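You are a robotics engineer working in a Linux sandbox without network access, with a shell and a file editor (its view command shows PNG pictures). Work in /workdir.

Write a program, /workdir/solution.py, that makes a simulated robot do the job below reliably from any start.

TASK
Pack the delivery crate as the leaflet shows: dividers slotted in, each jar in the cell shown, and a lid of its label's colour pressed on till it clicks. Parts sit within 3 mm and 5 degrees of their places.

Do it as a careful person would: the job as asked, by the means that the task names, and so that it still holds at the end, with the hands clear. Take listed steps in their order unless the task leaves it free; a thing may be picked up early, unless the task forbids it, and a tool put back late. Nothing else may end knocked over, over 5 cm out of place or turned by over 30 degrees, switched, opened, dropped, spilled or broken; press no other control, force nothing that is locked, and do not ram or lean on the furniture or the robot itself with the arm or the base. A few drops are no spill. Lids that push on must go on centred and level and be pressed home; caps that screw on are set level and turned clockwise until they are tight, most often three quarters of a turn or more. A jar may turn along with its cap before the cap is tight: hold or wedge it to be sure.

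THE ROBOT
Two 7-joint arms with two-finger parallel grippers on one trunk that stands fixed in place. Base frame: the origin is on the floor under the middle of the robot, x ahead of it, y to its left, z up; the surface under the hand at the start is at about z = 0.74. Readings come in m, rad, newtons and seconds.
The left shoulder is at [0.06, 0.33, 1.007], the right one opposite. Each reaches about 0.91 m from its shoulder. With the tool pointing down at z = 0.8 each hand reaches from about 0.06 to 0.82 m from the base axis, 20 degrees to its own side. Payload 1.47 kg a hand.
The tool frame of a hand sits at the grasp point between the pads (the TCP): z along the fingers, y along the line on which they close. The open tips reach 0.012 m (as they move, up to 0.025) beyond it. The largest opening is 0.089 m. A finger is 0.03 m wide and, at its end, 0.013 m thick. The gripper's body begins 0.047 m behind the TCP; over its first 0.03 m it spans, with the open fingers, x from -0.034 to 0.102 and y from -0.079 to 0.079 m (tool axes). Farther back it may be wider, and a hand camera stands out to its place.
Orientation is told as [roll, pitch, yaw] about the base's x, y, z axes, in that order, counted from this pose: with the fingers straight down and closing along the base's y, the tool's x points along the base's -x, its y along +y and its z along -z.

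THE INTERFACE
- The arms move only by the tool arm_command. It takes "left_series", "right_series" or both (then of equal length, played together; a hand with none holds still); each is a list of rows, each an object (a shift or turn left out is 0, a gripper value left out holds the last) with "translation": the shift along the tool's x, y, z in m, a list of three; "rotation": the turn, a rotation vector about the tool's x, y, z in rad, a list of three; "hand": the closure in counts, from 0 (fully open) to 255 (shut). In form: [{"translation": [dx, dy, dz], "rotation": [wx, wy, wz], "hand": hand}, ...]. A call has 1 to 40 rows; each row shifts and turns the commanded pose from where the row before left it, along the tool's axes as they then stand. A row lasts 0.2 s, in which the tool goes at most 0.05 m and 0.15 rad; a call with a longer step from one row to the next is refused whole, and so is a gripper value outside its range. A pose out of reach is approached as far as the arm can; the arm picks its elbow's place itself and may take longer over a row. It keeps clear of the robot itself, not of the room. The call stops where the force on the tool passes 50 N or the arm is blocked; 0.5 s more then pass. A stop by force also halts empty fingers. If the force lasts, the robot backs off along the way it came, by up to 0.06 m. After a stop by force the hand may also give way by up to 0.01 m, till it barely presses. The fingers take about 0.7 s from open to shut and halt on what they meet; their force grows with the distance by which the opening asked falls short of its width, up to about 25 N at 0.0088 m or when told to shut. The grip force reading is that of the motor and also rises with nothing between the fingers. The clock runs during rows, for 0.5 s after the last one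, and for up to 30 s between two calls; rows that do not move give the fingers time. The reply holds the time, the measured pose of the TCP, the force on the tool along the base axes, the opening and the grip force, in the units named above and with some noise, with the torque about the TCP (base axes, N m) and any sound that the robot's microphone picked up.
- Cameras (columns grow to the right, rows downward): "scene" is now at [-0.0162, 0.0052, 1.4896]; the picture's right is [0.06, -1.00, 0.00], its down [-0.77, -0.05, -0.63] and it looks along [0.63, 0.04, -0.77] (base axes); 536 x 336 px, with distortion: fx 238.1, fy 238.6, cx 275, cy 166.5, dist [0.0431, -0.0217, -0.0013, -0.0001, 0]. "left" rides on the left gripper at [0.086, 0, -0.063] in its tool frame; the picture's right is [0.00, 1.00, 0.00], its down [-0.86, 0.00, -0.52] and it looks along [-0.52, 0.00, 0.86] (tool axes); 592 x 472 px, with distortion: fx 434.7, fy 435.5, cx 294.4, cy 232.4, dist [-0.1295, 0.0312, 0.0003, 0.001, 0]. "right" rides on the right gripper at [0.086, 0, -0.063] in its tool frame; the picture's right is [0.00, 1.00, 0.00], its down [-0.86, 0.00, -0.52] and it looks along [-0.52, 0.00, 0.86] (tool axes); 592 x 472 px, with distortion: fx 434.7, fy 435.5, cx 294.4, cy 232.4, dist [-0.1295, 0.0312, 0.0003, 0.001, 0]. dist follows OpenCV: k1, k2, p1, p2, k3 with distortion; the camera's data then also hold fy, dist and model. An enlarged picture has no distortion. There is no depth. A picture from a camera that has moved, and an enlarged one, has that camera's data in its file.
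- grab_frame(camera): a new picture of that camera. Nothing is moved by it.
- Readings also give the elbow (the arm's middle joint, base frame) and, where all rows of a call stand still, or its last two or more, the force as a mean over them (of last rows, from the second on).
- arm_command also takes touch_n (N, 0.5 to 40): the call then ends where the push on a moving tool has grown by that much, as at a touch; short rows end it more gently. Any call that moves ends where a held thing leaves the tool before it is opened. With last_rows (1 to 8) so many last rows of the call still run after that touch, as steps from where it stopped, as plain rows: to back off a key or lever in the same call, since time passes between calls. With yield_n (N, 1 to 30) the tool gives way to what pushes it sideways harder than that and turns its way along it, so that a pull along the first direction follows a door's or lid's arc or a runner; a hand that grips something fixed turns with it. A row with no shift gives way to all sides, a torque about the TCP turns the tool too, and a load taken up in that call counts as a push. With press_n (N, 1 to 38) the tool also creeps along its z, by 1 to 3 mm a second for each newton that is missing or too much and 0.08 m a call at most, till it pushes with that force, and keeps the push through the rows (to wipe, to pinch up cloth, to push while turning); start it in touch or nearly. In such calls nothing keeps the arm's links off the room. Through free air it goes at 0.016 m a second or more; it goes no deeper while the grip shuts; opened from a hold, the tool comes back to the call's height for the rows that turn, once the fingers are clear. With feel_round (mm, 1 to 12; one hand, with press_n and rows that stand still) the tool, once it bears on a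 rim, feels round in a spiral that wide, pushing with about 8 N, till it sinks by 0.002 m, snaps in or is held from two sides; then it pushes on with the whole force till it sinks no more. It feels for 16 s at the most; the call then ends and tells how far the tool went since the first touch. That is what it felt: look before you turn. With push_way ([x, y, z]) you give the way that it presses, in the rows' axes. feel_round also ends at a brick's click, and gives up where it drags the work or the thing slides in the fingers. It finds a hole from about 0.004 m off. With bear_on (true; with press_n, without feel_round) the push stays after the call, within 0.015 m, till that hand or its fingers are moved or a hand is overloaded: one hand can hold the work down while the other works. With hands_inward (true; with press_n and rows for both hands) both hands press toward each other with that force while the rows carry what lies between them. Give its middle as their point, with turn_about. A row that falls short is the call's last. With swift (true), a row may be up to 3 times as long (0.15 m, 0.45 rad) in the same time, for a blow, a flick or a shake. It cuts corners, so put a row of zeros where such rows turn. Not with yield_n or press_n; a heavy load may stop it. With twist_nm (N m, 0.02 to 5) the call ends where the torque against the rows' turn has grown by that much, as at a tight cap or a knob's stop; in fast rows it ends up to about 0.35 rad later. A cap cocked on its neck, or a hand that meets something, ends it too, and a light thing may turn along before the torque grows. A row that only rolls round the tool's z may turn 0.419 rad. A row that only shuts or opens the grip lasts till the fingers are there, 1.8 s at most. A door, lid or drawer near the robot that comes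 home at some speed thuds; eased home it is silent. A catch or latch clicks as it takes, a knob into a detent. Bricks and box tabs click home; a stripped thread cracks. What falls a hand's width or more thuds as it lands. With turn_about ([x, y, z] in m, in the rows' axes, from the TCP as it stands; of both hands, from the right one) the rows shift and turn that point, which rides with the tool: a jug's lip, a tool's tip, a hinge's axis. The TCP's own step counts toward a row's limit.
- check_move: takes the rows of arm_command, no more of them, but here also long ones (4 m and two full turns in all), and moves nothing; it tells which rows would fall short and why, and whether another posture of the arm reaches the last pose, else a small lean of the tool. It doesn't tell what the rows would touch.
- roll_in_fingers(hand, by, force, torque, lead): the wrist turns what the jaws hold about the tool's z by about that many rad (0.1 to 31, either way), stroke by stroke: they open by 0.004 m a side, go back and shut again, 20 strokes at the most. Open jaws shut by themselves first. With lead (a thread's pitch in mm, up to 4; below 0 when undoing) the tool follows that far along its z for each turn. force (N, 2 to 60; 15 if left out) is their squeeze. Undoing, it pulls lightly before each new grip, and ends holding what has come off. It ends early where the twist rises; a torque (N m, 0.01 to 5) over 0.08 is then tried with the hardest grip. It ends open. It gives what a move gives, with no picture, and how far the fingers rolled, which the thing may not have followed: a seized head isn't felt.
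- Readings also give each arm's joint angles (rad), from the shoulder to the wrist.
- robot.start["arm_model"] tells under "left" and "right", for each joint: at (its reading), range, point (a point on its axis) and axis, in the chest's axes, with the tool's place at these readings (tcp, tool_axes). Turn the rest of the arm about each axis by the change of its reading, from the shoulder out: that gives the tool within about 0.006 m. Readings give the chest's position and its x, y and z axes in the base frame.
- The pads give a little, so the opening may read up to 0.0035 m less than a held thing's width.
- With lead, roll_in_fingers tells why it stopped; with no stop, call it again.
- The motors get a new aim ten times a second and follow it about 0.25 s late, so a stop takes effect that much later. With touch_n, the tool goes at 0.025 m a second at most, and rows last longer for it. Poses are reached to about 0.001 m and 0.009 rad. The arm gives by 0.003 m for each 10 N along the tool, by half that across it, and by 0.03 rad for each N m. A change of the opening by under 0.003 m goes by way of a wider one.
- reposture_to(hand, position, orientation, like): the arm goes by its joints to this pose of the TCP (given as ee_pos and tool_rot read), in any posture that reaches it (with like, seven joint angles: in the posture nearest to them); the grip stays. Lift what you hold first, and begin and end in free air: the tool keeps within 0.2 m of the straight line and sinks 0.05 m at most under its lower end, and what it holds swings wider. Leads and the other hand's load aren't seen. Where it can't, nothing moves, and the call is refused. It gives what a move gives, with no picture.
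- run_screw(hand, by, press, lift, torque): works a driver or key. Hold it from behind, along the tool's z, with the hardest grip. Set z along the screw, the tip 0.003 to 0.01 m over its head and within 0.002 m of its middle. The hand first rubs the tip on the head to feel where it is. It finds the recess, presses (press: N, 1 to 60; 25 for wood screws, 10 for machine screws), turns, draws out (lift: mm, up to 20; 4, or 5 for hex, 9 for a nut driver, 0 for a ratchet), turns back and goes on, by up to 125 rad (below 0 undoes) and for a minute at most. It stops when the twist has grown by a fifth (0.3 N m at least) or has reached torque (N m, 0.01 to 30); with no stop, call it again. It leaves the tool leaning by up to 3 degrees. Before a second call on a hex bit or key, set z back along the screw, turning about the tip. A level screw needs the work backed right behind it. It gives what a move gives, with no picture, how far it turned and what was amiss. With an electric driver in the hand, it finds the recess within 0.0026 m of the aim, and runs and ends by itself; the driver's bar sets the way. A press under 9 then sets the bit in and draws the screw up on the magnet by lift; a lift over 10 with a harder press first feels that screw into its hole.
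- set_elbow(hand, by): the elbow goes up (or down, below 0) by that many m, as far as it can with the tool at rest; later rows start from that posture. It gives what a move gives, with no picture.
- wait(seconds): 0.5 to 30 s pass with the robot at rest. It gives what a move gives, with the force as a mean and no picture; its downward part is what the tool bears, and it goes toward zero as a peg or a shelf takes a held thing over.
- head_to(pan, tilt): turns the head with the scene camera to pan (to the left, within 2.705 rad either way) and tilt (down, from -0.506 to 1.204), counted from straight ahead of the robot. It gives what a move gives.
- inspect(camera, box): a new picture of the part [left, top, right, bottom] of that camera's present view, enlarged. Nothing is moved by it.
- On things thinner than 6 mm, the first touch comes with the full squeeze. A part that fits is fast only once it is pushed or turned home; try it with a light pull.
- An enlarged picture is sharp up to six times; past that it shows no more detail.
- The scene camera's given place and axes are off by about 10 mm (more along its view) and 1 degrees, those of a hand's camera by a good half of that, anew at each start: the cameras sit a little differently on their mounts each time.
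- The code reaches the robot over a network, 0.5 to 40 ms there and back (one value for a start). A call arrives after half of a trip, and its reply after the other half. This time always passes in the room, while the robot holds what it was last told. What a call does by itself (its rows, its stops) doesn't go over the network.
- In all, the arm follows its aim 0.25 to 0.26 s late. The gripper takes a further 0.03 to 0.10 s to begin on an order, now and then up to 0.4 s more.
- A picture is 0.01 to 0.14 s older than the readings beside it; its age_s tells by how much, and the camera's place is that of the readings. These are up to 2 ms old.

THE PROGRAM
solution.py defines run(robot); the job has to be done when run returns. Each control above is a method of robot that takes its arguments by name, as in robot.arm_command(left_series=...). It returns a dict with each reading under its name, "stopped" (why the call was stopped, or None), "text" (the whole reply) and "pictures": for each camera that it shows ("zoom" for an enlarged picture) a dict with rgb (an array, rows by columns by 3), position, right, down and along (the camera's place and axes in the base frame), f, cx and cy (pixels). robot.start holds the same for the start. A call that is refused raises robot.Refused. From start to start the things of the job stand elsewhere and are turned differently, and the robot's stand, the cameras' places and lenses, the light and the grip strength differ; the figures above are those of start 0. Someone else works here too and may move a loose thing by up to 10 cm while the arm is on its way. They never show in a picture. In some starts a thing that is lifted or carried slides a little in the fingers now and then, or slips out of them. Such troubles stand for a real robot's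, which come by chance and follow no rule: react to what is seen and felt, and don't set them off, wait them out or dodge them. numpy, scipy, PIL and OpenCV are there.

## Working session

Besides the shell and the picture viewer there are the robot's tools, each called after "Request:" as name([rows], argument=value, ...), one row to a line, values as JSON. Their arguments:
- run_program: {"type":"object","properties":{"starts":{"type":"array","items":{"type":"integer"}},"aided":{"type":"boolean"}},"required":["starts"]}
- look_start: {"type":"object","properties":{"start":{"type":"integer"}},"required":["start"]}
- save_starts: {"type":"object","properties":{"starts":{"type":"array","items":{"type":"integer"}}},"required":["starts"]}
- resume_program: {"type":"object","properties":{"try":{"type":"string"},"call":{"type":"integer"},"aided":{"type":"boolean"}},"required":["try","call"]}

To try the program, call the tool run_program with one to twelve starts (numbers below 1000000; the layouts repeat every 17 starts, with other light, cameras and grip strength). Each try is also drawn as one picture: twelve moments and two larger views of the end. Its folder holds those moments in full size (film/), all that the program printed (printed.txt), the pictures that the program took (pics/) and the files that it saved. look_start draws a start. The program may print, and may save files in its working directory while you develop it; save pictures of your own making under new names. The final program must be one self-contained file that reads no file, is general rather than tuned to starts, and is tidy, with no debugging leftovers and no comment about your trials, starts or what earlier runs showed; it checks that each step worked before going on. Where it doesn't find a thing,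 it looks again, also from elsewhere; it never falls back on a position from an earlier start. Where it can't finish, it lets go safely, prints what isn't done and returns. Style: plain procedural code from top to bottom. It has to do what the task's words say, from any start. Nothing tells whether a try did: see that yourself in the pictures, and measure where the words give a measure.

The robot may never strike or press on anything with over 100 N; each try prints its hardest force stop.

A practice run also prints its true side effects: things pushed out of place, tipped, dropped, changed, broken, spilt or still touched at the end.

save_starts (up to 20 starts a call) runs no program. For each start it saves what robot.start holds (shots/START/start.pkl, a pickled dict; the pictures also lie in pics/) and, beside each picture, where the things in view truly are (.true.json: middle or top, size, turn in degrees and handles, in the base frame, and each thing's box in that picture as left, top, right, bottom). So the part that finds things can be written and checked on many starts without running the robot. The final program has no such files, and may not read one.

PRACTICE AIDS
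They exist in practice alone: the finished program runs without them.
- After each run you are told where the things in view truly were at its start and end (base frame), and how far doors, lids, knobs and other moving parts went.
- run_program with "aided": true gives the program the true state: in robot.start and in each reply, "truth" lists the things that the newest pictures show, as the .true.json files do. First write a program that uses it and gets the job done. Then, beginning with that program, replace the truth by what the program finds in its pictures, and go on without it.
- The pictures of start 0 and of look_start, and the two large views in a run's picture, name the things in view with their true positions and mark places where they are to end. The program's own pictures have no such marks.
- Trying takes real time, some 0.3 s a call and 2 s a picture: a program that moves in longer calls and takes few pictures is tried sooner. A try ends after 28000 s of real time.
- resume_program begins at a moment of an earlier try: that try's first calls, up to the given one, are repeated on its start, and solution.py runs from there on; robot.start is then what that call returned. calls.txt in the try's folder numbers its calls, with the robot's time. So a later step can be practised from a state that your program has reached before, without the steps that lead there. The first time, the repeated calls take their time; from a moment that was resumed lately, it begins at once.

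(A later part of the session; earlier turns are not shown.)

```bash
cd /workdir; cat src/70_take.py src/75_put.py
```

```text
# ---------------------------------------------------------------- taking parts up

def close_on(robot, hand, thing, tool, width):
    """Shuts the fingers on a part that they were to grip with the tool at a pose, and notes how they hold it."""
    opening = set_opening(robot, hand, 0)
    log('  shut', diff(tool_of(hand), tool)[:3], st(hand))  #dev
    if not -0.004 < opening - width < 0.0015:
        raise Trouble(f"the fingers did not close on the {thing['kind']}")
    # The pads bring the part to their middle; along them it stays where it was.
    miss = inverse(tool_of(hand)) @ tool
    hold = frame(miss[:3, 3] * (1, 0, 1), rot(rotvec(miss[:3, :3]) * (0, 1, 0))) @ inverse(tool) @ thing["pose"]
    known["held"] = {"hand": hand, "thing": thing, "hold": hold, "width": width, "from": thing["pose"]}


def grip(robot, hand, thing, tool):
    """Closes the fingers on a part that rests somewhere; one that stands gets a last look from just above."""
    width = stance(thing["kind"], thing["pose"])[2][1]
    stands = tilt_of(thing["pose"]) < 6 * DEG
    grasp, up = inverse(upright(thing["pose"])) @ tool, unit(UP - tool[2, 1] * tool[:3, 1])
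    log('grasp', thing["kind"], thing.get("colour"), hand, six(tool)[:3], 'lean %.0f yaw %.0f' % (tipping(tool) / DEG, tip_and_yaw(hand, tool)[1] / DEG), 'room %.1f' % (1e3 * clearance(tool, obstacles(tool, thing), to_take(width), width)))  #dev
    travel(robot, hand, shifted(tool, up * 0.045 + UP * (RISE - 0.045)))
    set_opening(robot, hand, to_take(width))
    touched = feel_to(robot, hand, tool[:3, 3] + up * 0.045, 2, 0.005)
    if stands:
        known['tag'] = 'hover'  #dev
        if not thing.get("astray") and (thing["kind"] != "jar" or tipping(tool) < 25 * DEG):
            refit_thing([look(robot, hand)], thing, 0.006)
        thing["pose"] = upright(thing["pose"])
        tool = thing["pose"] @ grasp
    settle(robot, hand, shifted(tool, up * 0.042), 0.001, 2)
    for short, step in ((0.012, 0.004), (0, 0.0015)):
        touched = touched or feel_to(robot, hand, tool[:3, 3] + up * short, 2, step)
    if touched and (tool_of(hand)[:3, 3] - tool[:3, 3]) @ up > 0.003:
        known["felt"].append(apply(tool_of(hand), [(0, s * (to_take(width) / 2 + 0.007), finger_reach(width)) for s in (-1, 1)]))
        raise Trouble("the fingers met something")
    close_on(robot, hand, thing, tool, width)


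def shove(robot, part):
    """Makes room round a part that the fingers cannot get at, by pushing it or the crate beside it a little way."""
    thing, way, far, hand, tool = choose_shove(part)
    log('shove', thing["kind"], six(thing["pose"]), way, far, hand, apply(tool, UP * finger_reach(0)) * 1e3, tipping(tool) / DEG)  #dev
    travel(robot, hand, shifted(tool, UP * RISE))
    set_opening(robot, hand, 0)
    if all(lower(robot, hand, tool[2, 3] + 0.008, 2, step) for step in (0.005, 0.002)):
        known["missed"][hand].append(tool)
    else:
        settle(robot, hand, shifted(tool, UP * 0.007), 0.001, 2)
        if lower(robot, hand, tool[2, 3], 1.5, 0.0008):
            log('  rests', diff(tool_of(hand), tool), st(hand))  #dev
            settle(robot, hand, shifted(tool_of(hand), UP * 0.0015), tries=1)
        log('  from', diff(tool_of(hand), tool)[:3])  #dev
        start = tool_of(hand)
        feel_to(robot, hand, start[:3, 3] + way * (far + 0.006), 4 if thing is part else 12, 0.003)
        log('  shoved', diff(tool_of(hand), tool)[:3], known["reading"]["stopped"])  #dev
        move_thing(thing, shifted(thing["pose"], way * max(apart(tool_of(hand), start) - 0.006, 0)))
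    lift(robot, hand, RISE)
    if thing is not part:
        park(robot, hand)
        seek_crate(middle_zoom(robot, thing["pose"][1, 3]))


def pull_free(robot):
    """Frees the held lid from a tray's rim on which it is jammed: a long, steady pull while the other hand holds the tray down."""
    puller = known["held"]["hand"]
    hand, pull = OTHER[puller], min(18, 0.8 * known["reading"][puller + "_grip_force"])
    force = force_after(robot, puller, -UP * 0.006, 4)
    start, tool = tool_of(puller), choose_pin(hand)
    if tool is None:
        let_go(robot)
        raise Trouble("the tray cannot be held down")
    try:
        log('  pin', six(tool)[:3], tipping(tool) / DEG, pull)  #dev
        set_opening(robot, hand, 0)
        move(robot, hand, shifted(tool, UP * 0.16) @ frame(-UP * 0.1), shifted(tool, UP * 0.07))
        lower(robot, hand, tool[2, 3] - 0.012, 3, 0.003)
        play(robot, hand, rest(15), press_n=36, push_way=(-UP @ tool_of(hand)[:3, :3]).tolist(), bear_on=True)
        for _ in range(80):
            force = force_after(robot, puller, (0.0003 * (force + UP * pull)).clip(-0.004, 0.004), 20)
            log('  pull', diff(tool_of(puller), start)[:3], force, known["reading"][puller + "_torque"], known["reading"][hand + "_contact_force"])  #dev
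            # The lid may swing in the fingers and still hang on the rim, so it is free only well above it.
            if force[2] > -JAMMED and tool_of(puller)[2, 3] > start[2, 3] + 0.04:
                return
        raise Trouble("the lid does not come off the tray")
    except Trouble:
        if known["held"]:
            let_go(robot)
        raise
    finally:
        lift(robot, hand, 0.07)
        move(robot, hand, shifted(tool_of(hand), UP * 0.09) @ frame(-UP * 0.1))
        park(robot, hand)


def pick(robot, kind, colour, goal):
    """Lifts a loose part of a kind and colour: a stray one first, else the one that is easiest to put at the goal."""
    def grasp_for(thing):
        merit, hand, tool = choose_grasp(thing, goal)
        if hand is None:
            merit, hand, tool = choose_grasp(thing)
            merit = max(merit, -0.02) - 0.02
        return merit, hand, tool

    def promise(thing):
        return (0.05 if thing.get("astray") else grasp_for(thing)[0]) - 0.03 * sum(thing is other for other in known["tried"])

    thing = max(loose(kind, colour), key=promise)
    known["tried"].append(thing)
    try:
        for _ in range(4):
            if thing.get("astray"):
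                scrutinise(robot, thing)
            else:
                known['tag'] = 'view'  #dev
                _, hand, tool = grasp_for(thing)
                hand = hand or ("left" if thing["pose"][1, 3] > 0 else "right")
                view = examine(robot, hand, thing, None if tool is None else tip_and_yaw(hand, tool)[1])
                refit_thing([view], thing, 0.024)
                if kind == "lid":
                    refit_trays([view])
            _, hand, tool = grasp_for(thing)
            if hand is not None:
                break
            shove(robot, thing)
        else:
            raise Trouble(f"there is no way to grip the {kind}")
        grip(robot, hand, thing, tool)
        if kind == "lid" and force_after(robot, hand, UP * 0.006, 5)[2] < -JAMMED:
            pull_free(robot)
    except Trouble:
        thing["astray"] = True
        raise
    thing["astray"] = False
    known.update(tried=[], sought=[])
    lift(robot, hand, goal_rise(thing["pose"]))


def carry(robot, goal):
    """Carries the held thing to above a goal, and returns the turn with which it is to be set there."""
    tool = choose_placing(goal)
    if tool is None:
        raise Trouble("there is no room for the hand")
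    travel(robot, known["held"]["hand"], shifted(tool, UP * goal_rise(goal)))
    return inverse(goal) @ tool @ known["held"]["hold"]


def tool_for(pose):
    """The tool pose at which the held thing has a pose."""
    return pose @ inverse(known["held"]["hold"])


def let_go(robot, place=None):
    """Opens the fingers, notes the thing as packed if it has reached its place, and lifts the hand clear."""
    hand, thing, width = (known["held"][key] for key in ("hand", "thing", "width"))
    thing["pose"], known["held"] = upright(held_pose()), None
    if place is not None:
        thing["place"], thing["pose"][2, 3] = place, TABLE + place[2, 3]
    set_opening(robot, hand, to_leave(width))
    lift(robot, hand, goal_rise(thing["pose"]) + 0.005)


def set_down(robot, tool, doubt):
    """Lowers the held thing till it stands; the ground must be met within the doubt of the tool's height."""
    hand = known["held"]["hand"]
    early = lower(robot, hand, tool[2, 3] + doubt + 0.002, 2, 0.004)
    if not early:
        settle(robot, hand, shifted(tool, UP * (doubt + 0.002)))
    stands = not early and lower(robot, hand, tool[2, 3] - doubt - 0.004, 3, 0.001)
    log('  down', diff(tool_of(hand), tool), early, stands, st(hand)[-60:])  #dev
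    if not stands:
        raise Trouble("it did not come to stand where it should")


def spare_spots(thing):
    """Where the held thing could be stood, the best first: on a tray, or for a divider in the rack."""
    if thing["kind"] in DIVIDERS:
        spots = [known["held"]["from"]] + [pose for _, pose in rack_places(things_of("rack")[0]["pose"])]
        taken = [other["pose"] for other in things_of(*DIVIDERS) if other is not thing]
        return [spot for spot in spots if tilt_of(spot) < DEG and not count_near(spot, taken)]
    spots = tray_spots(0.04)
    rooms = [np.linalg.norm((obstacles(spot, thing) - spot[:3, 3])[:, :2], axis=1).min() for spot in spots]
    return [spot for room, spot in sorted(zip(rooms, spots), key=lambda entry: 0.1 * apart(entry[1], held_pose()) - entry[0]) if room > 0.04]


def free_spot(goal):
    """A spot where the held thing can be stood, and taken from to the goal with another grasp; or None."""
    thing = known["held"]["thing"]
    for spot in spare_spots(thing):
        thing["pose"] = spot
        if not count_near(spot, known["unfit"]) and choose_placing(spot) is not None and choose_grasp(thing, goal)[1] is not None:
            return spot
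    return None


def set_aside(robot, spot):
    """Stands the held thing on a spot."""
    log('aside', six(spot))  #dev
    thing = known["held"]["thing"]
    known["unfit"].append(spot)
    set_down(robot, tool_for(spot @ carry(robot, spot)), 0.012 if thing["kind"] in ROUND else 0.006)
    known["unfit"].pop()
    let_go(robot)
    thing["pose"][2, 3] = spot[2, 3]


def hand_over(robot):
    """Passes the held part to the other hand, so that it hangs the right way up."""
    giver, thing, given = (known["held"][key] for key in ("hand", "thing", "width"))
    taker, width, origin = OTHER[giver], KINDS[thing["kind"]]["size"][1], known["held"]["from"]
    offering, taking = choose_meeting()
    if offering is None:
        raise Trouble(f"the {thing['kind']} cannot be passed to the other hand")
    log('meet', giver, six(offering), six(taking))  #dev
    travel(robot, giver, frame(offering[:3, 3], tool_of(giver)[:3, :3]))
    move(robot, giver, offering, step=0.025)
    grasp = inverse(offering @ known["held"]["hold"]) @ taking
    set_opening(robot, taker, WIDE_OPEN)
    move(robot, taker, taking @ frame(-UP * 0.11))
    known['tag'] = 'meet'  #dev
    refit_held([look(robot, hand) for hand in SIDE])
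    thing["pose"] = held_pose()
    taking = thing["pose"] @ grasp
    set_opening(robot, taker, to_take(width) + 0.004)
    move(robot, taker, taking @ frame(-UP * 0.045), step=0.02)
    settle(robot, taker, taking @ frame(-UP * 0.045), 0.001, 2)
    try:
        if feel_to(robot, taker, taking[:3, 3], 2, 0.003):
            raise Trouble("the hands met")
        close_on(robot, taker, thing, taking, width)
    finally:
        leaving = giver if holds(taker) else taker
        set_opening(robot, leaving, to_take(given if holds(taker) else width))
        move(robot, leaving, tool_of(leaving) @ frame(-UP * 0.1), step=0.01)
        park(robot, leaving)
    known["held"]["from"] = origin


# ---------------------------------------------------------------- putting parts in their places

def slot_in(robot, place, again):
    """Lowers the held divider into its slots; where it catches, it is measured again and tried a little aside."""
    hand, thing, crate = known["held"]["hand"], known["held"]["thing"], known["crate"]
    along = 0.0
    for attempt, aside in enumerate((0, 0, 0.0005, -0.0005, 0.001, -0.001)):
        if attempt or again:
            # Over the crate's far half the scene camera sees it side-on, each time before another background.
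            show = shifted(crate["pose"], (0.03, 0, 0.06 + 0.01 * (attempt % 3)))
            lower(robot, hand, tool_for(show @ carry(robot, show))[2, 3], 2, 0.005)
            known['tag'] = 'faceon'  #dev
            refit_held([crate_zoom(robot)])
            lift(robot, hand, 0.05)
        turn = carry(robot, crate["pose"] @ place)
        entry = (CRATE_H - CRATE_FLOOR if thing["kind"] == "long divider" else HIGH) + 0.0025
        if feel_to(robot, hand, tool_for(crate["pose"] @ place @ turn)[:3, 3] + UP * (entry + 0.008), 2, 0.005):
            log('  early touch', six(held_pose()))  #dev
            lift(robot, hand, 0.05)
            continue
        known['tag'] = 'over'  #dev
        refit_crate([look(robot, hand), crate_zoom(robot)])
        # A short divider has to meet the long one's notch as well as its own slots.
        towards = sum(((inverse(crate["pose"]) @ other["pose"])[:3, 3] * (0.4, 0.4, 0)
                       for other in things_of("long divider") if other is not thing), np.zeros(3))
        tool = tool_for(crate["pose"] @ shifted(place, towards.clip(-0.0004, 0.0004)) @ turn @ frame((along, aside, 0)))
        settle(robot, hand, shifted(tool, UP * entry))
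        log('  try', along, aside, diff(tool_of(hand), tool))  #dev
        for height, force in ((0.038, 2), (0.024, 2.5), (0.016, 2.5), (0.005, 4)):
            caught = all(lower(robot, hand, tool[2, 3] + height, force, 0.0012) for _ in range(2))
            play(robot, hand, rest(4))
            twist = known["reading"][hand + "_torque"] @ held_pose()[:3, 1]
            log('   at', height, diff(tool_of(hand), tool)[:3], caught, '%.2f' % twist, st(hand)[10:45])  #dev
            if caught or abs(twist) > 0.12:
                along += 0.0005 * np.sign(twist) * (abs(twist) > 0.12)
                break
        else:
            stands = lower(robot, hand, tool[2, 3] - 0.012, 6, 0.001)
            log('   floor', diff(tool_of(hand), tool)[:3], stands)  #dev
            if stands and tool_of(hand)[2, 3] < tool[2, 3] + 0.003:
                return let_go(robot, place)
        lift(robot, hand, tool[2, 3] + 0.1 - tool_of(hand)[2, 3])
    raise Trouble("the divider did not go into its slots")


def stand_in(robot, place):
    """Stands the held jar in the middle of its cell."""
    hand, crate = known["held"]["hand"], known["crate"]
    turn = carry(robot, crate["pose"] @ place)
    known['tag'] = 'over'  #dev
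    views = [crate_zoom(robot), look(robot, hand)]
    refit_held(views)
    refit_crate(views)
    tool = tool_for(crate["pose"] @ place @ turn)
    settle(robot, hand, shifted(tool, UP * 0.09), 0.001, 2)
    set_down(robot, tool, 0.005)
    let_go(robot, place)


def press_on(robot, place, again):
    """Sets the held lid level on the middle of its jar and presses it home."""
    hand, jar, seat = known["held"]["hand"], jar_under(place), frame(UP * LID_SEAT)
    if again:
        measure(robot, OTHER[hand], jar)
    turn = carry(robot, jar["pose"] @ seat)
    known['tag'] = 'over'  #dev
    views = [look(robot, hand), crate_zoom(robot)]
    refit_held(views[:1])
    refit_crate(views)
    tool = tool_for(jar["pose"] @ seat @ turn)
    settle(robot, hand, shifted(tool, UP * 0.03), 0.001, 1)
    if lower(robot, hand, tool[2, 3] + 0.017, 2, 0.003):
        raise Trouble("something is in the lid's way")
    known["heard"] = ""
    for aside in 0.001 * np.array([(0, 0), (0, 0), (1, 0), (-1, 0), (0, 1), (0, -1)])[:6 if again else 2]:
        settle(robot, hand, shifted(tool, (*aside, 0.016)))
        lower(robot, hand, tool[2, 3] - 0.012, 2, 0.001)
        log('  press', aside, diff(tool_of(hand), tool), st(hand)[-30:])  #dev
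        if tool_of(hand)[2, 3] < tool[2, 3] + 0.006:
            break
        lift(robot, hand, 0.005)
    else:
        raise Trouble("the lid catches on the jar's rim")
    for force in (12, 24):
        lower(robot, hand, tool[2, 3] - 0.012, 4 if "snap" in known["heard"] else force, 0.001)
        log('  press', force, diff(tool_of(hand), tool)[:3], st(hand)[-30:])  #dev
        if "snap" in known["heard"]:
            return let_go(robot, place)
    raise Trouble("the lid did not click")


def jar_under(place):
    return next(jar for jar in packed("jar") if apart(jar["place"], place) < 0.01)


def measure(robot, hand, thing):
    """Measures a packed part and the crate with an empty hand's camera and the scene camera."""
    known['tag'] = 'after'  #dev
    views = [examine(robot, hand, thing, tip_and_yaw(hand, tool_of(hand))[1]), crate_zoom(robot)]
    refit_crate(views)
    refit_thing(views, thing)


def confirm(robot, hand, thing):
    """Measures a packed part in its place; a jar that is not well within its limits is eased over."""
    for last in (False, False, True):
        measure(robot, hand, thing)
        far, angle = misplacement(thing)
        log('PLACED', thing["kind"], thing.get("colour"), six(inverse(known["crate"]["pose"] @ thing["place"]) @ thing["pose"])[:5], '%.1f %.1f' % (far * 1e3, angle / DEG))  #dev
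        if far < (0.003 if last or thing["kind"] in DIVIDERS else 0.0016) and angle < 3 * DEG:
            return
        goal = known["crate"]["pose"] @ thing["place"]
        _, hand, tool = choose_grasp(thing, goal)
        if last or hand is None or thing["kind"] in DIVIDERS:
            break
        grip(robot, hand, thing, tool)
        lift(robot, hand, 0.005)
        set_down(robot, tool_for(flat(*goal[:3, 3], yaw_of(held_pose()))), 0.003)
        let_go(robot, thing["place"])
    raise Trouble(f"the {thing['kind']} does not sit in its place")
```

```bash
cd /workdir; cat src/10_base.py src/50_motion.py src/62_stray.py
```

```text
"""Pack the delivery crate as its leaflet shows: dividers, then row by row the jars and their lids."""
import functools
import itertools

import cv2
import numpy as np
from scipy import ndimage, optimize, spatial
from scipy.spatial.transform import Rotation

# Sizes in metres. Every part has its origin in the middle of its foot, x along its length and z up.
TABLE = 0.74
TRAY_L, TRAY_W, TRAY_H, TRAY_FLOOR = 0.33, 0.27, 0.014, 0.004
CRATE_L, CRATE_W, CRATE_H, CRATE_FLOOR = 0.292, 0.152, 0.038, 0.008
WALL, LINER, LINER_H, SLOT, PITCH = 0.005, 0.004, 0.036, 0.0076, 0.070
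LONG, SHORT, THICK, HIGH, NOTCH = 0.280, 0.140, 0.006, 0.042, 0.0215
RACK_FLOOR, RACK_PITCH, RAIL_ASIDE, RAIL_H = 0.006, 0.036, 0.045, 0.014
JAR_R, JAR_H, BAND_LOW, BAND_HIGH = 0.026, 0.078, 0.0305, 0.0605
NECK_R, NECK_Z, RIM_R, RIM_Z = 0.0237, 0.064, 0.0226, 0.0762
LID_R, LID_H, LID_SEAT = 0.0275, 0.014, 0.068
LEAFLET_W, LEAFLET_H, LEAFLET_LEAN = 0.42, 0.297, 0.51
PLAN_ASIDE, PLAN_UP, PLAN_PITCH = 0.101, 0.042, 0.032

RISE = 0.11  # at this height over the table a thing is clear of the tops of all others
ROOM = 0.008  # a hand that keeps this far from other things is well clear of them
ON_TABLE = [0.003, 0.003, 1e-5, 1e-5, 1e-5, 0.02]  # how freely a fit may shift and turn a thing that stands on the table
JAMMED = 1.5  # a lid that pulls the hand down with more newtons than this is not free
WIDE_OPEN = 0.089
MEETING = (0.52, 0.0, 0.95)  # where the hands pass a part to each other
CAMERA_AT, CAMERA_TIP = np.array([0.0862, 0.0, -0.063]), 0.5431  # a hand camera's place in its tool frame
ELBOW_UP = [-0.67, -0.59, 0.0, 2.34, 0.0, 1.4, -2.24]  # a parked arm's joints, far from their limits

CAMERAS = ("left", "right", "scene")
COLOURS = ("red", "yellow", "green", "blue")
WOOD = {"scene": (1.68, 1, 0.39), "left": (1.66, 1, 0.44), "right": (1.6, 1, 0.47)}  # the crate's colour without a cast
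DIVIDERS = ("long divider", "short divider")
SIDE = {"left": 1.0, "right": -1.0}
SHOULDER = {hand: np.array([0.06, side * 0.33, 1.007]) for hand, side in SIDE.items()}
OTHER = {"left": "right", "right": "left"}
DOWN = np.diag([-1.0, 1.0, -1.0])
UP = np.array([0.0, 0.0, 1.0])
DEG = np.pi / 180

# What the program knows: the last readings, the cameras' mounting errors and the things' poses.
known = {}


class Trouble(Exception):
    """A step did not work out."""


class Stuck(Trouble):
    """An arm could not follow its rows."""


# ---------------------------------------------------------------- poses

def rot(vector):
    return cv2.Rodrigues(np.asarray(vector, float))[0]


def rotvec(matrix):
    return Rotation.from_matrix(matrix).as_rotvec()


def frame(place=(0, 0, 0), axes=np.eye(3)):
    pose = np.eye(4)
    pose[:3, :3], pose[:3, 3] = axes, place
    return pose


def flat(x, y, z, yaw=0.0):
    return frame((x, y, z), rot(UP * yaw))


def nudge(six):
    return frame(six[:3], rot(six[3:6]))


def shifted(pose, by):
    return frame(by) @ pose


def apply(pose, points):
    return np.asarray(points, float) @ pose[:3, :3].T + pose[:3, 3]


def inverse(pose):
    return np.linalg.inv(pose)


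def yaw_of(pose):
    return np.arctan2(pose[1, 0], pose[0, 0])


def tilt_of(pose):
    return np.arccos(np.clip(pose[2, 2], -1, 1))


def wrap(angle, period=2 * np.pi):
    return (angle + period / 2) % period - period / 2


def heading(angle):
    return np.array([np.cos(angle), np.sin(angle), 0.0])


def unit(vectors):
    return vectors / np.maximum(np.linalg.norm(vectors, axis=-1, keepdims=True), 1e-12)


def upright(pose):
    return flat(*pose[:3, 3], yaw_of(pose))


def levelled(pose):
    """A pose without its tilt, if that is as small as errors of measurement are."""
    return upright(pose) if tilt_of(pose) < 6 * DEG else pose


def level_grid(low, high, cell, z):
    """The points of a level grid between two corners, by row and column."""
    return np.stack(np.meshgrid(np.arange(low[0], high[0], cell), np.arange(low[1], high[1], cell), [z]), -1)[:, :, 0]


def apart(a, b):
    """The level distance between two poses."""
    return np.linalg.norm(a[:2, 3] - b[:2, 3])


def count_near(pose, others):
    return sum(apart(pose, other) < 0.03 for other in others)


def box(pose, low, high):
    """A box between two corners given in a pose's axes, as its middle's pose and half sizes."""
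    low, high = np.array(low, float), np.array(high, float)
    return pose @ frame((low + high) / 2), np.abs(high - low) / 2


def beam(a, b, half):
    """A square box from one point to another."""
    along = unit(b - a)
    aside = unit(np.cross(along, (0.01, 0.02, 1)))
    return frame((a + b) / 2, np.c_[along, aside, np.cross(along, aside)]), np.array([np.linalg.norm(b - a) / 2 + half, half, half])


def points_in(boxes, step):
    """Points that fill the boxes to their corners."""
    grids = [np.meshgrid(*[np.linspace(-h, h, int(2 * h / step) + 2) for h in half]) for _, half in boxes]
    return np.vstack([apply(pose, np.reshape(grid, (3, -1)).T) for (pose, _), grid in zip(boxes, grids)])


# ---------------------------------------------------------------- moving

def tool_of(hand):
    return tool_in(known["reading"], hand)


def rows_along(hand, poses, step=0.04):
    """The rows that lead from pose to pose in straight lines."""
    rows = []
    for a, b in zip(poses, poses[1:]):
        (tip_a, yaw_a), (tip_b, yaw_b) = tip_and_yaw(hand, a), tip_and_yaw(hand, b)
        turn = np.hypot(np.linalg.norm(tip_b - tip_a), yaw_b - yaw_a)
        count = int(max(np.linalg.norm(b[:3, 3] - a[:3, 3]) / step, turn / 0.135)) + 1
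        last = a
        for share in np.arange(1, count + 1) / count:
            now = frame(a[:3, 3] + share * (b[:3, 3] - a[:3, 3]),
                        rot(tip_a + share * (tip_b - tip_a)) @ rot(UP * (yaw_a + share * (yaw_b - yaw_a))) @ DOWN)
            change = inverse(last) @ now
            rows.append({"translation": change[:3, 3].tolist(), "rotation": rotvec(change[:3, :3]).tolist()})
            last = now
    return rows


def rows_by(hand, shift, step):
    """The rows of a straight shift, given in the base's axes."""
    count = int(np.linalg.norm(shift) / step) + 1
    return [{"translation": (np.asarray(shift) @ tool_of(hand)[:3, :3] / count).tolist()} for _ in range(count)]


def rest(count):
    return [{} for _ in range(count)]


def take_reading(reading):
    """Notes a reply and returns why its call stopped, or None. Raises Trouble if the held thing is gone."""
    known["reading"] = reading
    known["heard"] += str(reading.get("heard", ""))
    if known["held"]:
        hand, thing = known["held"]["hand"], known["held"]["thing"]
        if reading[hand + "_width"] < 0.5 * known["held"]["width"] or "left the tool" in (reading["stopped"] or ""):
            log('SLIP', thing["kind"], six(held_pose()), st(hand))  #dev
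            if "place" not in thing:
                # Till it is found it counts as lying on the floor below, where it is in nothing's way.
                thing.update(pose=flat(*held_pose()[:2, 3], 0), astray=True)
            known["held"] = None
            raise Trouble("it slipped out of the fingers")
    return reading["stopped"]


def holds(hand):
    return known["held"] is not None and known["held"]["hand"] == hand


def held_pose():
    return tool_of(known["held"]["hand"]) @ known["held"]["hold"]


def play(robot, hand, rows, **options):
    for first in range(0, len(rows), 40):
        stopped = take_reading(robot.arm_command(**{hand + "_series": rows[first:first + 40]}, **options))
        if stopped:
            return stopped
    return None


def move(robot, hand, *poses, step=0.04):
    """Goes through free air to the last of the poses."""
    def arrived():
        miss = inverse(tool_of(hand)) @ poses[-1]
        return np.linalg.norm(miss[:3, 3]) < 0.003 and np.linalg.norm(rotvec(miss[:3, :3])) < 0.03

    stopped = play(robot, hand, rows_along(hand, (tool_of(hand),) + poses, step) + rest(3))
    if not stopped and not arrived():
        stopped = play(robot, hand, rest(4))
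    for raise_elbow in (False, True):
        if not stopped and not arrived():
            log('  short', diff(tool_of(hand), poses[-1]), known["reading"][hand + "_joint angles"])  #dev
            if raise_elbow:
                take_reading(robot.set_elbow(hand=hand, by=0.2))
            stopped = play(robot, hand, rows_along(hand, (tool_of(hand), poses[-1]), step / 2) + rest(4))
    if stopped or not arrived():
        known["missed"][hand].append(poses[-1])
        raise Stuck(f"the {hand} arm did not arrive")


def reposture(robot, hand, tool, like):
    offset = known["offset"][hand]
    angles = Rotation.from_matrix(rot(-offset[3:]) @ tool[:3, :3] @ DOWN).as_euler("xyz")
    try:
        take_reading(robot.reposture_to(hand=hand, position=(tool[:3, 3] - offset[:3]).tolist(),
                                        orientation=angles.tolist(), like=list(like)))
    except robot.Refused:
        log('  refused')  #dev
        move(robot, hand, tool)


def settle(robot, hand, goal, near=0.0005, tries=4):
    """Brings the tool, which is in free air and close by, as near to a pose as the arm's smallest steps allow."""
    aim = goal
    for _ in range(tries):
        reposture(robot, hand, aim, known["reading"][hand + "_joint angles"])
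        miss = tool_of(hand) @ inverse(goal)
        turn = rotvec(miss[:3, :3])
        if apart(tool_of(hand), goal) < near and abs(turn[2]) < 6 * near:
            return
        aim = frame(goal[:3, 3], rot(-0.5 * turn) @ aim[:3, :3])


def feel_to(robot, hand, place, force, step):
    """Goes gently to a place, and tells whether it touched something on the way."""
    return bool(play(robot, hand, rows_by(hand, place - tool_of(hand)[:3, 3], step) + rest(1), touch_n=force))


def lower(robot, hand, z, force, step):
    """Goes gently straight down to a height, and tells whether it touched something on the way."""
    place = tool_of(hand)[:3, 3]
    return place[2] > z and feel_to(robot, hand, np.r_[place[:2], z], force, step)


def lift(robot, hand, by):
    """Raises the tool, gently at first."""
    start = min(by, 0.03)
    if play(robot, hand, rows_by(hand, UP * start, 0.006) + rows_by(hand, UP * (by - start), 0.025) + rest(1)):
        raise Trouble(f"the {hand} hand caught on something")


def force_after(robot, hand, shift, still):
    """Makes a small shift, stands still for some rows and returns the force on the tool."""
    play(robot, hand, rows_by(hand, shift, 0.003) + rest(still))
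    return np.array(known["reading"].get(hand + "_mean force", known["reading"][hand + "_contact_force"]))


def set_opening(robot, hand, width):
    counts = np.interp(width, [0, 0.012, 0.026, 0.047, 0.068, WIDE_OPEN], [255, 220, 180, 120, 60, 0])
    play(robot, hand, [{"hand": int(counts)}] + rest(2))
    return known["reading"][hand + "_width"]


def look(robot, camera, window=None):
    if window is None:
        picture = robot.grab_frame(camera=camera)["pictures"][camera]
    else:
        picture = robot.inspect(camera=camera, box=[int(side) for side in window])["pictures"]["zoom"]
    return make_view(picture, camera, known["reading"])


def zoom(robot, low, high):
    """The scene camera's enlarged picture of a box in the room."""
    pixels = project(known["scene"], np.array(list(itertools.product(*zip(low, high)))))
    return look(robot, "scene", np.r_[np.maximum(pixels.min(0), 0), np.minimum(pixels.max(0), known["scene"]["rgb"].shape[1::-1])])


def park_pose(hand):
    """A place out of the other hand's way and out of the scene camera's view; with a load, over the table."""
    return tool_at((0.47, SIDE[hand] * 0.43, 0.93) if holds(hand) else (0.30, SIDE[hand] * 0.52, 1.05), SIDE[hand] * 90 * DEG)


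def travel(robot, hand, goal):
    """Goes to a pose over the tops of all things, and only straight out and back near the leaflet."""
    if apart(goal, park_pose(hand)) > 0.02:
        park(robot, OTHER[hand])
    start = tool_of(hand)
    way = [shifted(pose, (0.62 - pose[0, 3], 0, max(0, 0.93 - pose[2, 3]))) for pose in (start, goal) if pose[0, 3] > 0.7]
    move(robot, hand, *way, goal)


def park(robot, *hands):
    """Takes hands to their parking places, where an arm that has wound itself up gets its elbow up again."""
    for hand in hands:
        pose = frame(park_pose(hand)[:3, 3], (tool_of(hand) if holds(hand) else park_pose(hand))[:3, :3])
        stuck = False
        if apart(tool_of(hand), pose) > 0.02:
            try:
                travel(robot, hand, pose)
            except Stuck:
                stuck = True
                play(robot, hand, rows_by(hand, UP * max(1.0 - tool_of(hand)[2, 3], 0), 0.02))
        joints = np.array(known["reading"][hand + "_joint angles"])
        if stuck or joints[5] < 0 or (not holds(hand) and np.abs(joints - ELBOW_UP).max() > 0.8):
            reposture(robot, hand, shifted(pose, UP * max(1.0 - pose[2, 3], 0)), ELBOW_UP)


# ---------------------------------------------------------------- finding a part that has gone astray

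def covered(view, boxes):
    """Which pixels the boxes cover."""
    mask, eye = np.zeros(view["rgb"].shape[:2], np.uint8), eye_of(view)
    for one in boxes:
        corners = points_in([one], 10)
        if apply(inverse(eye), corners)[:, 2].min() > 0.01:
            cv2.fillConvexPoly(mask, cv2.convexHull(project(view, corners).round().astype(np.int32)), 1)
    return cv2.dilate(mask, np.ones((5, 5))) > 0


def evidence(view, thing):
    """How much each pixel's colour speaks for a part being there, from -1 to 1. Where other things are, it says little."""
    colour = thing.get("colour")
    if colour is None:
        image = (channel(view, "board") - 0.25) / 0.2
    else:
        image = (channel(view, colour + " tint") - (0.12 if colour in ("red", "yellow") else 0.05)) / 0.03
    image = image.clip(-1, 1)
    for other in known["things"]:
        if other is not thing:
            alike = other["kind"] in ("leaflet", "jar") or (other["kind"] != "crate" and other.get("colour") == colour)
            cover = covered(view, boxes_of(other))
            image[cover] = image[cover].clip(-0.3, 0.2 if alike else 1)
    image[covered(view, hands_in(view))] = 0
    return image


def stray_places(views, thing):
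    """The places on the table where the views show a patch of a part's colour that no known thing accounts for."""
    places, face = [], np.prod(sorted(KINDS[thing["kind"]]["size"])[1:])
    for view in views:
        patches = cv2.morphologyEx((evidence(view, thing) > 0.5).astype(np.uint8), cv2.MORPH_OPEN, np.ones((3, 3)))
        _, _, stats, middles = cv2.connectedComponentsWithStats(cv2.morphologyEx(patches, cv2.MORPH_CLOSE, np.ones((7, 7))))
        for area, place in zip(stats[1:, 4], on_level(view, middles, TABLE + 0.03)[1:]):
            area = area * np.sum((place - eye_of(view)[:3, 3]) ** 2) / view["focal"].prod()
            if 0.06 * face < area < 1.5 * face and 0.33 < place[0] < 0.95 and abs(place[1]) < 0.68:
                places.append(flat(*place[:2], TABLE))
    return places


def skin_of(kind):
    """Points on a part's coloured surface, counted from its middle, and their outward normals scaled by area."""
    length, _, high = KINDS[kind]["size"]
    if kind in DIVIDERS:
        grid = level_grid((0.007 - length / 2, 0.0035 - high / 2), (length / 2, high / 2), 0.007, 0)[:, ::2].reshape(-1, 3)
        faces = [(grid[:, [0, 2, 1]] + (0, s * THICK / 2, 0), (0, s * 0.014 * 0.007, 0)) for s in (-1, 1)]
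        faces += [(grid[:int(length / 0.014 + 0.5)] * (1, 0, 0) + s * UP * high / 2, s * UP * 0.014 * THICK) for s in (-1, 1)]
    else:
        ring = arc(1, 0, 0, 2 * np.pi, 0, 0, 21)[1:, :3]
        levels, deep = (np.linspace(BAND_LOW, BAND_HIGH, 9)[1::2], 0.0075) if kind == "jar" else ([LID_H / 2], LID_H)
        faces = [(ring * length / 2 + UP * (z - high / 2), ring * deep * length * np.pi / 20) for z in levels]
        if kind == "lid":
            faces += [(ring * LID_R * share ** 0.5 + s * UP * high / 2, s * UP * np.pi * LID_R ** 2 / 40)
                      for share in (0.25, 0.75) for s in (-1, 1)]
    return np.vstack([points for points, _ in faces]), np.vstack([np.broadcast_to(normal, points.shape) for points, normal in faces])


def on_colour(views, thing, pose):
    """How well a part at a pose lies on its own colour in the views, from -1 to 1."""
    skin = apply(pose, skin_of(thing["kind"])[0] + UP * KINDS[thing["kind"]]["size"][2] / 2)
    return np.mean([sample(evidence(view, thing), project(view, skin)) for view in views])


def rough_pose(views, thing, guess):
    """The pose, any way round, in which a part covers most of its colour: the best of a crowd of guesses that narrows down."""
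    points, normals = skin_of(thing["kind"])
    images, chance = [evidence(view, thing) for view in views], np.random.default_rng(0)
    places = chance.uniform((-0.06, -0.06, 0), (0.06, 0.06, 0.1), (6000, 3)) + (*guess[:2, 3], TABLE)
    turns = Rotation.random(len(places), chance)
    for spread in np.geomspace(0.012, 0.0006, 14):
        axes, score = turns.as_matrix(), 0
        skin = points @ axes.transpose(0, 2, 1) + places[:, None]
        for view, image in zip(views, images):
            shown = (np.einsum("kij,ki->kj", axes, unit(eye_of(view)[:3, 3] - places)) @ normals.T).clip(0)
            pixels = project(view, skin)
            score += (shown * in_picture(view, pixels) * sample(cv2.GaussianBlur(image, (0, 0), 400 * spread), pixels)).sum(1)
        best = np.argsort(-score + (skin[..., 2].min(1) < TABLE - 0.004))[:100]
        chosen, stir = np.repeat(best, 12), spread * (np.arange(1200) % 12 > 0)[:, None]
        places = places[chosen] + stir * chance.normal(size=(1200, 3))
        turns = Rotation.from_rotvec(30 * stir * chance.normal(size=(1200, 3))) * turns[chosen]
    return frame(places[0], turns[0].as_matrix()) @ frame(-UP * KINDS[thing["kind"]]["size"][2] / 2)


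def fine_pose(views, thing, rough):
    """The share of edges and the pose of a part that is fitted from a rough pose, with the right end up."""
    kind, name, blockers = thing["kind"], thing.get("colour", "any"), solids(rough, thing)
    middle = frame(UP * (ROUND[kind]["seen"] if kind in ROUND else HIGH / 2))
    tries = []
    for turn in (0, np.pi):
        pose = rough @ middle @ frame(axes=rot((turn, 0, 0))) @ inverse(middle)
        pose, shares = refit(views, name, KINDS[kind]["shape"], pose, [0.003] * 3 + [0.1] * 3, blockers, (8, 6, 4, 2, 1.5), pose @ middle)
        # Which end is up shows in a divider's notches, a jar's foot and rim, and a lid's hollow.
        if kind == "lid":
            sign = 0.35 if pose[2, 2] > 0 else match_scores(views, "wood", hollow_shape, pose, [pose], blockers, 2.0)[0]
        elif kind == "jar":
            sign = sum(match_scores(views, *end, pose, [pose], blockers, 1.2)[0] for end in (("any", foot_shape), ("glass", jar_shape)))
        else:
            sign = np.mean(shares)
        log('  stray', kind, six(pose), np.array(shares), '%.2f' % sign)  #dev
        tries.append((sign, np.mean(shares), pose))
    return max(tries, key=lambda one: one[0])[1:]


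def find_stray(views, thing, guess):
    """Measures a part that stands at a guessed place or lies any way round near it."""
    kind, roughs = thing["kind"], [rough_pose(views, thing, guess)]
    if kind in ROUND:
        roughs.append(flat(*guess[:2, 3], TABLE + TRAY_FLOOR / 2))
    share, pose = max((fine_pose(views, thing, rough) for rough in roughs), key=lambda one: one[0])
    points = apply(pose, KINDS[kind]["points"])
    inside = np.any([(np.abs(apply(inverse(at), points)) < half + 0.002).all(1) for at, half in solids(None, thing)], 0)
    if share < 0.4 or inside.mean() > 0.4:
        raise Trouble(f"the {kind} is not to be found")
    thing["pose"] = pose
    thing.pop("guess", None)
```

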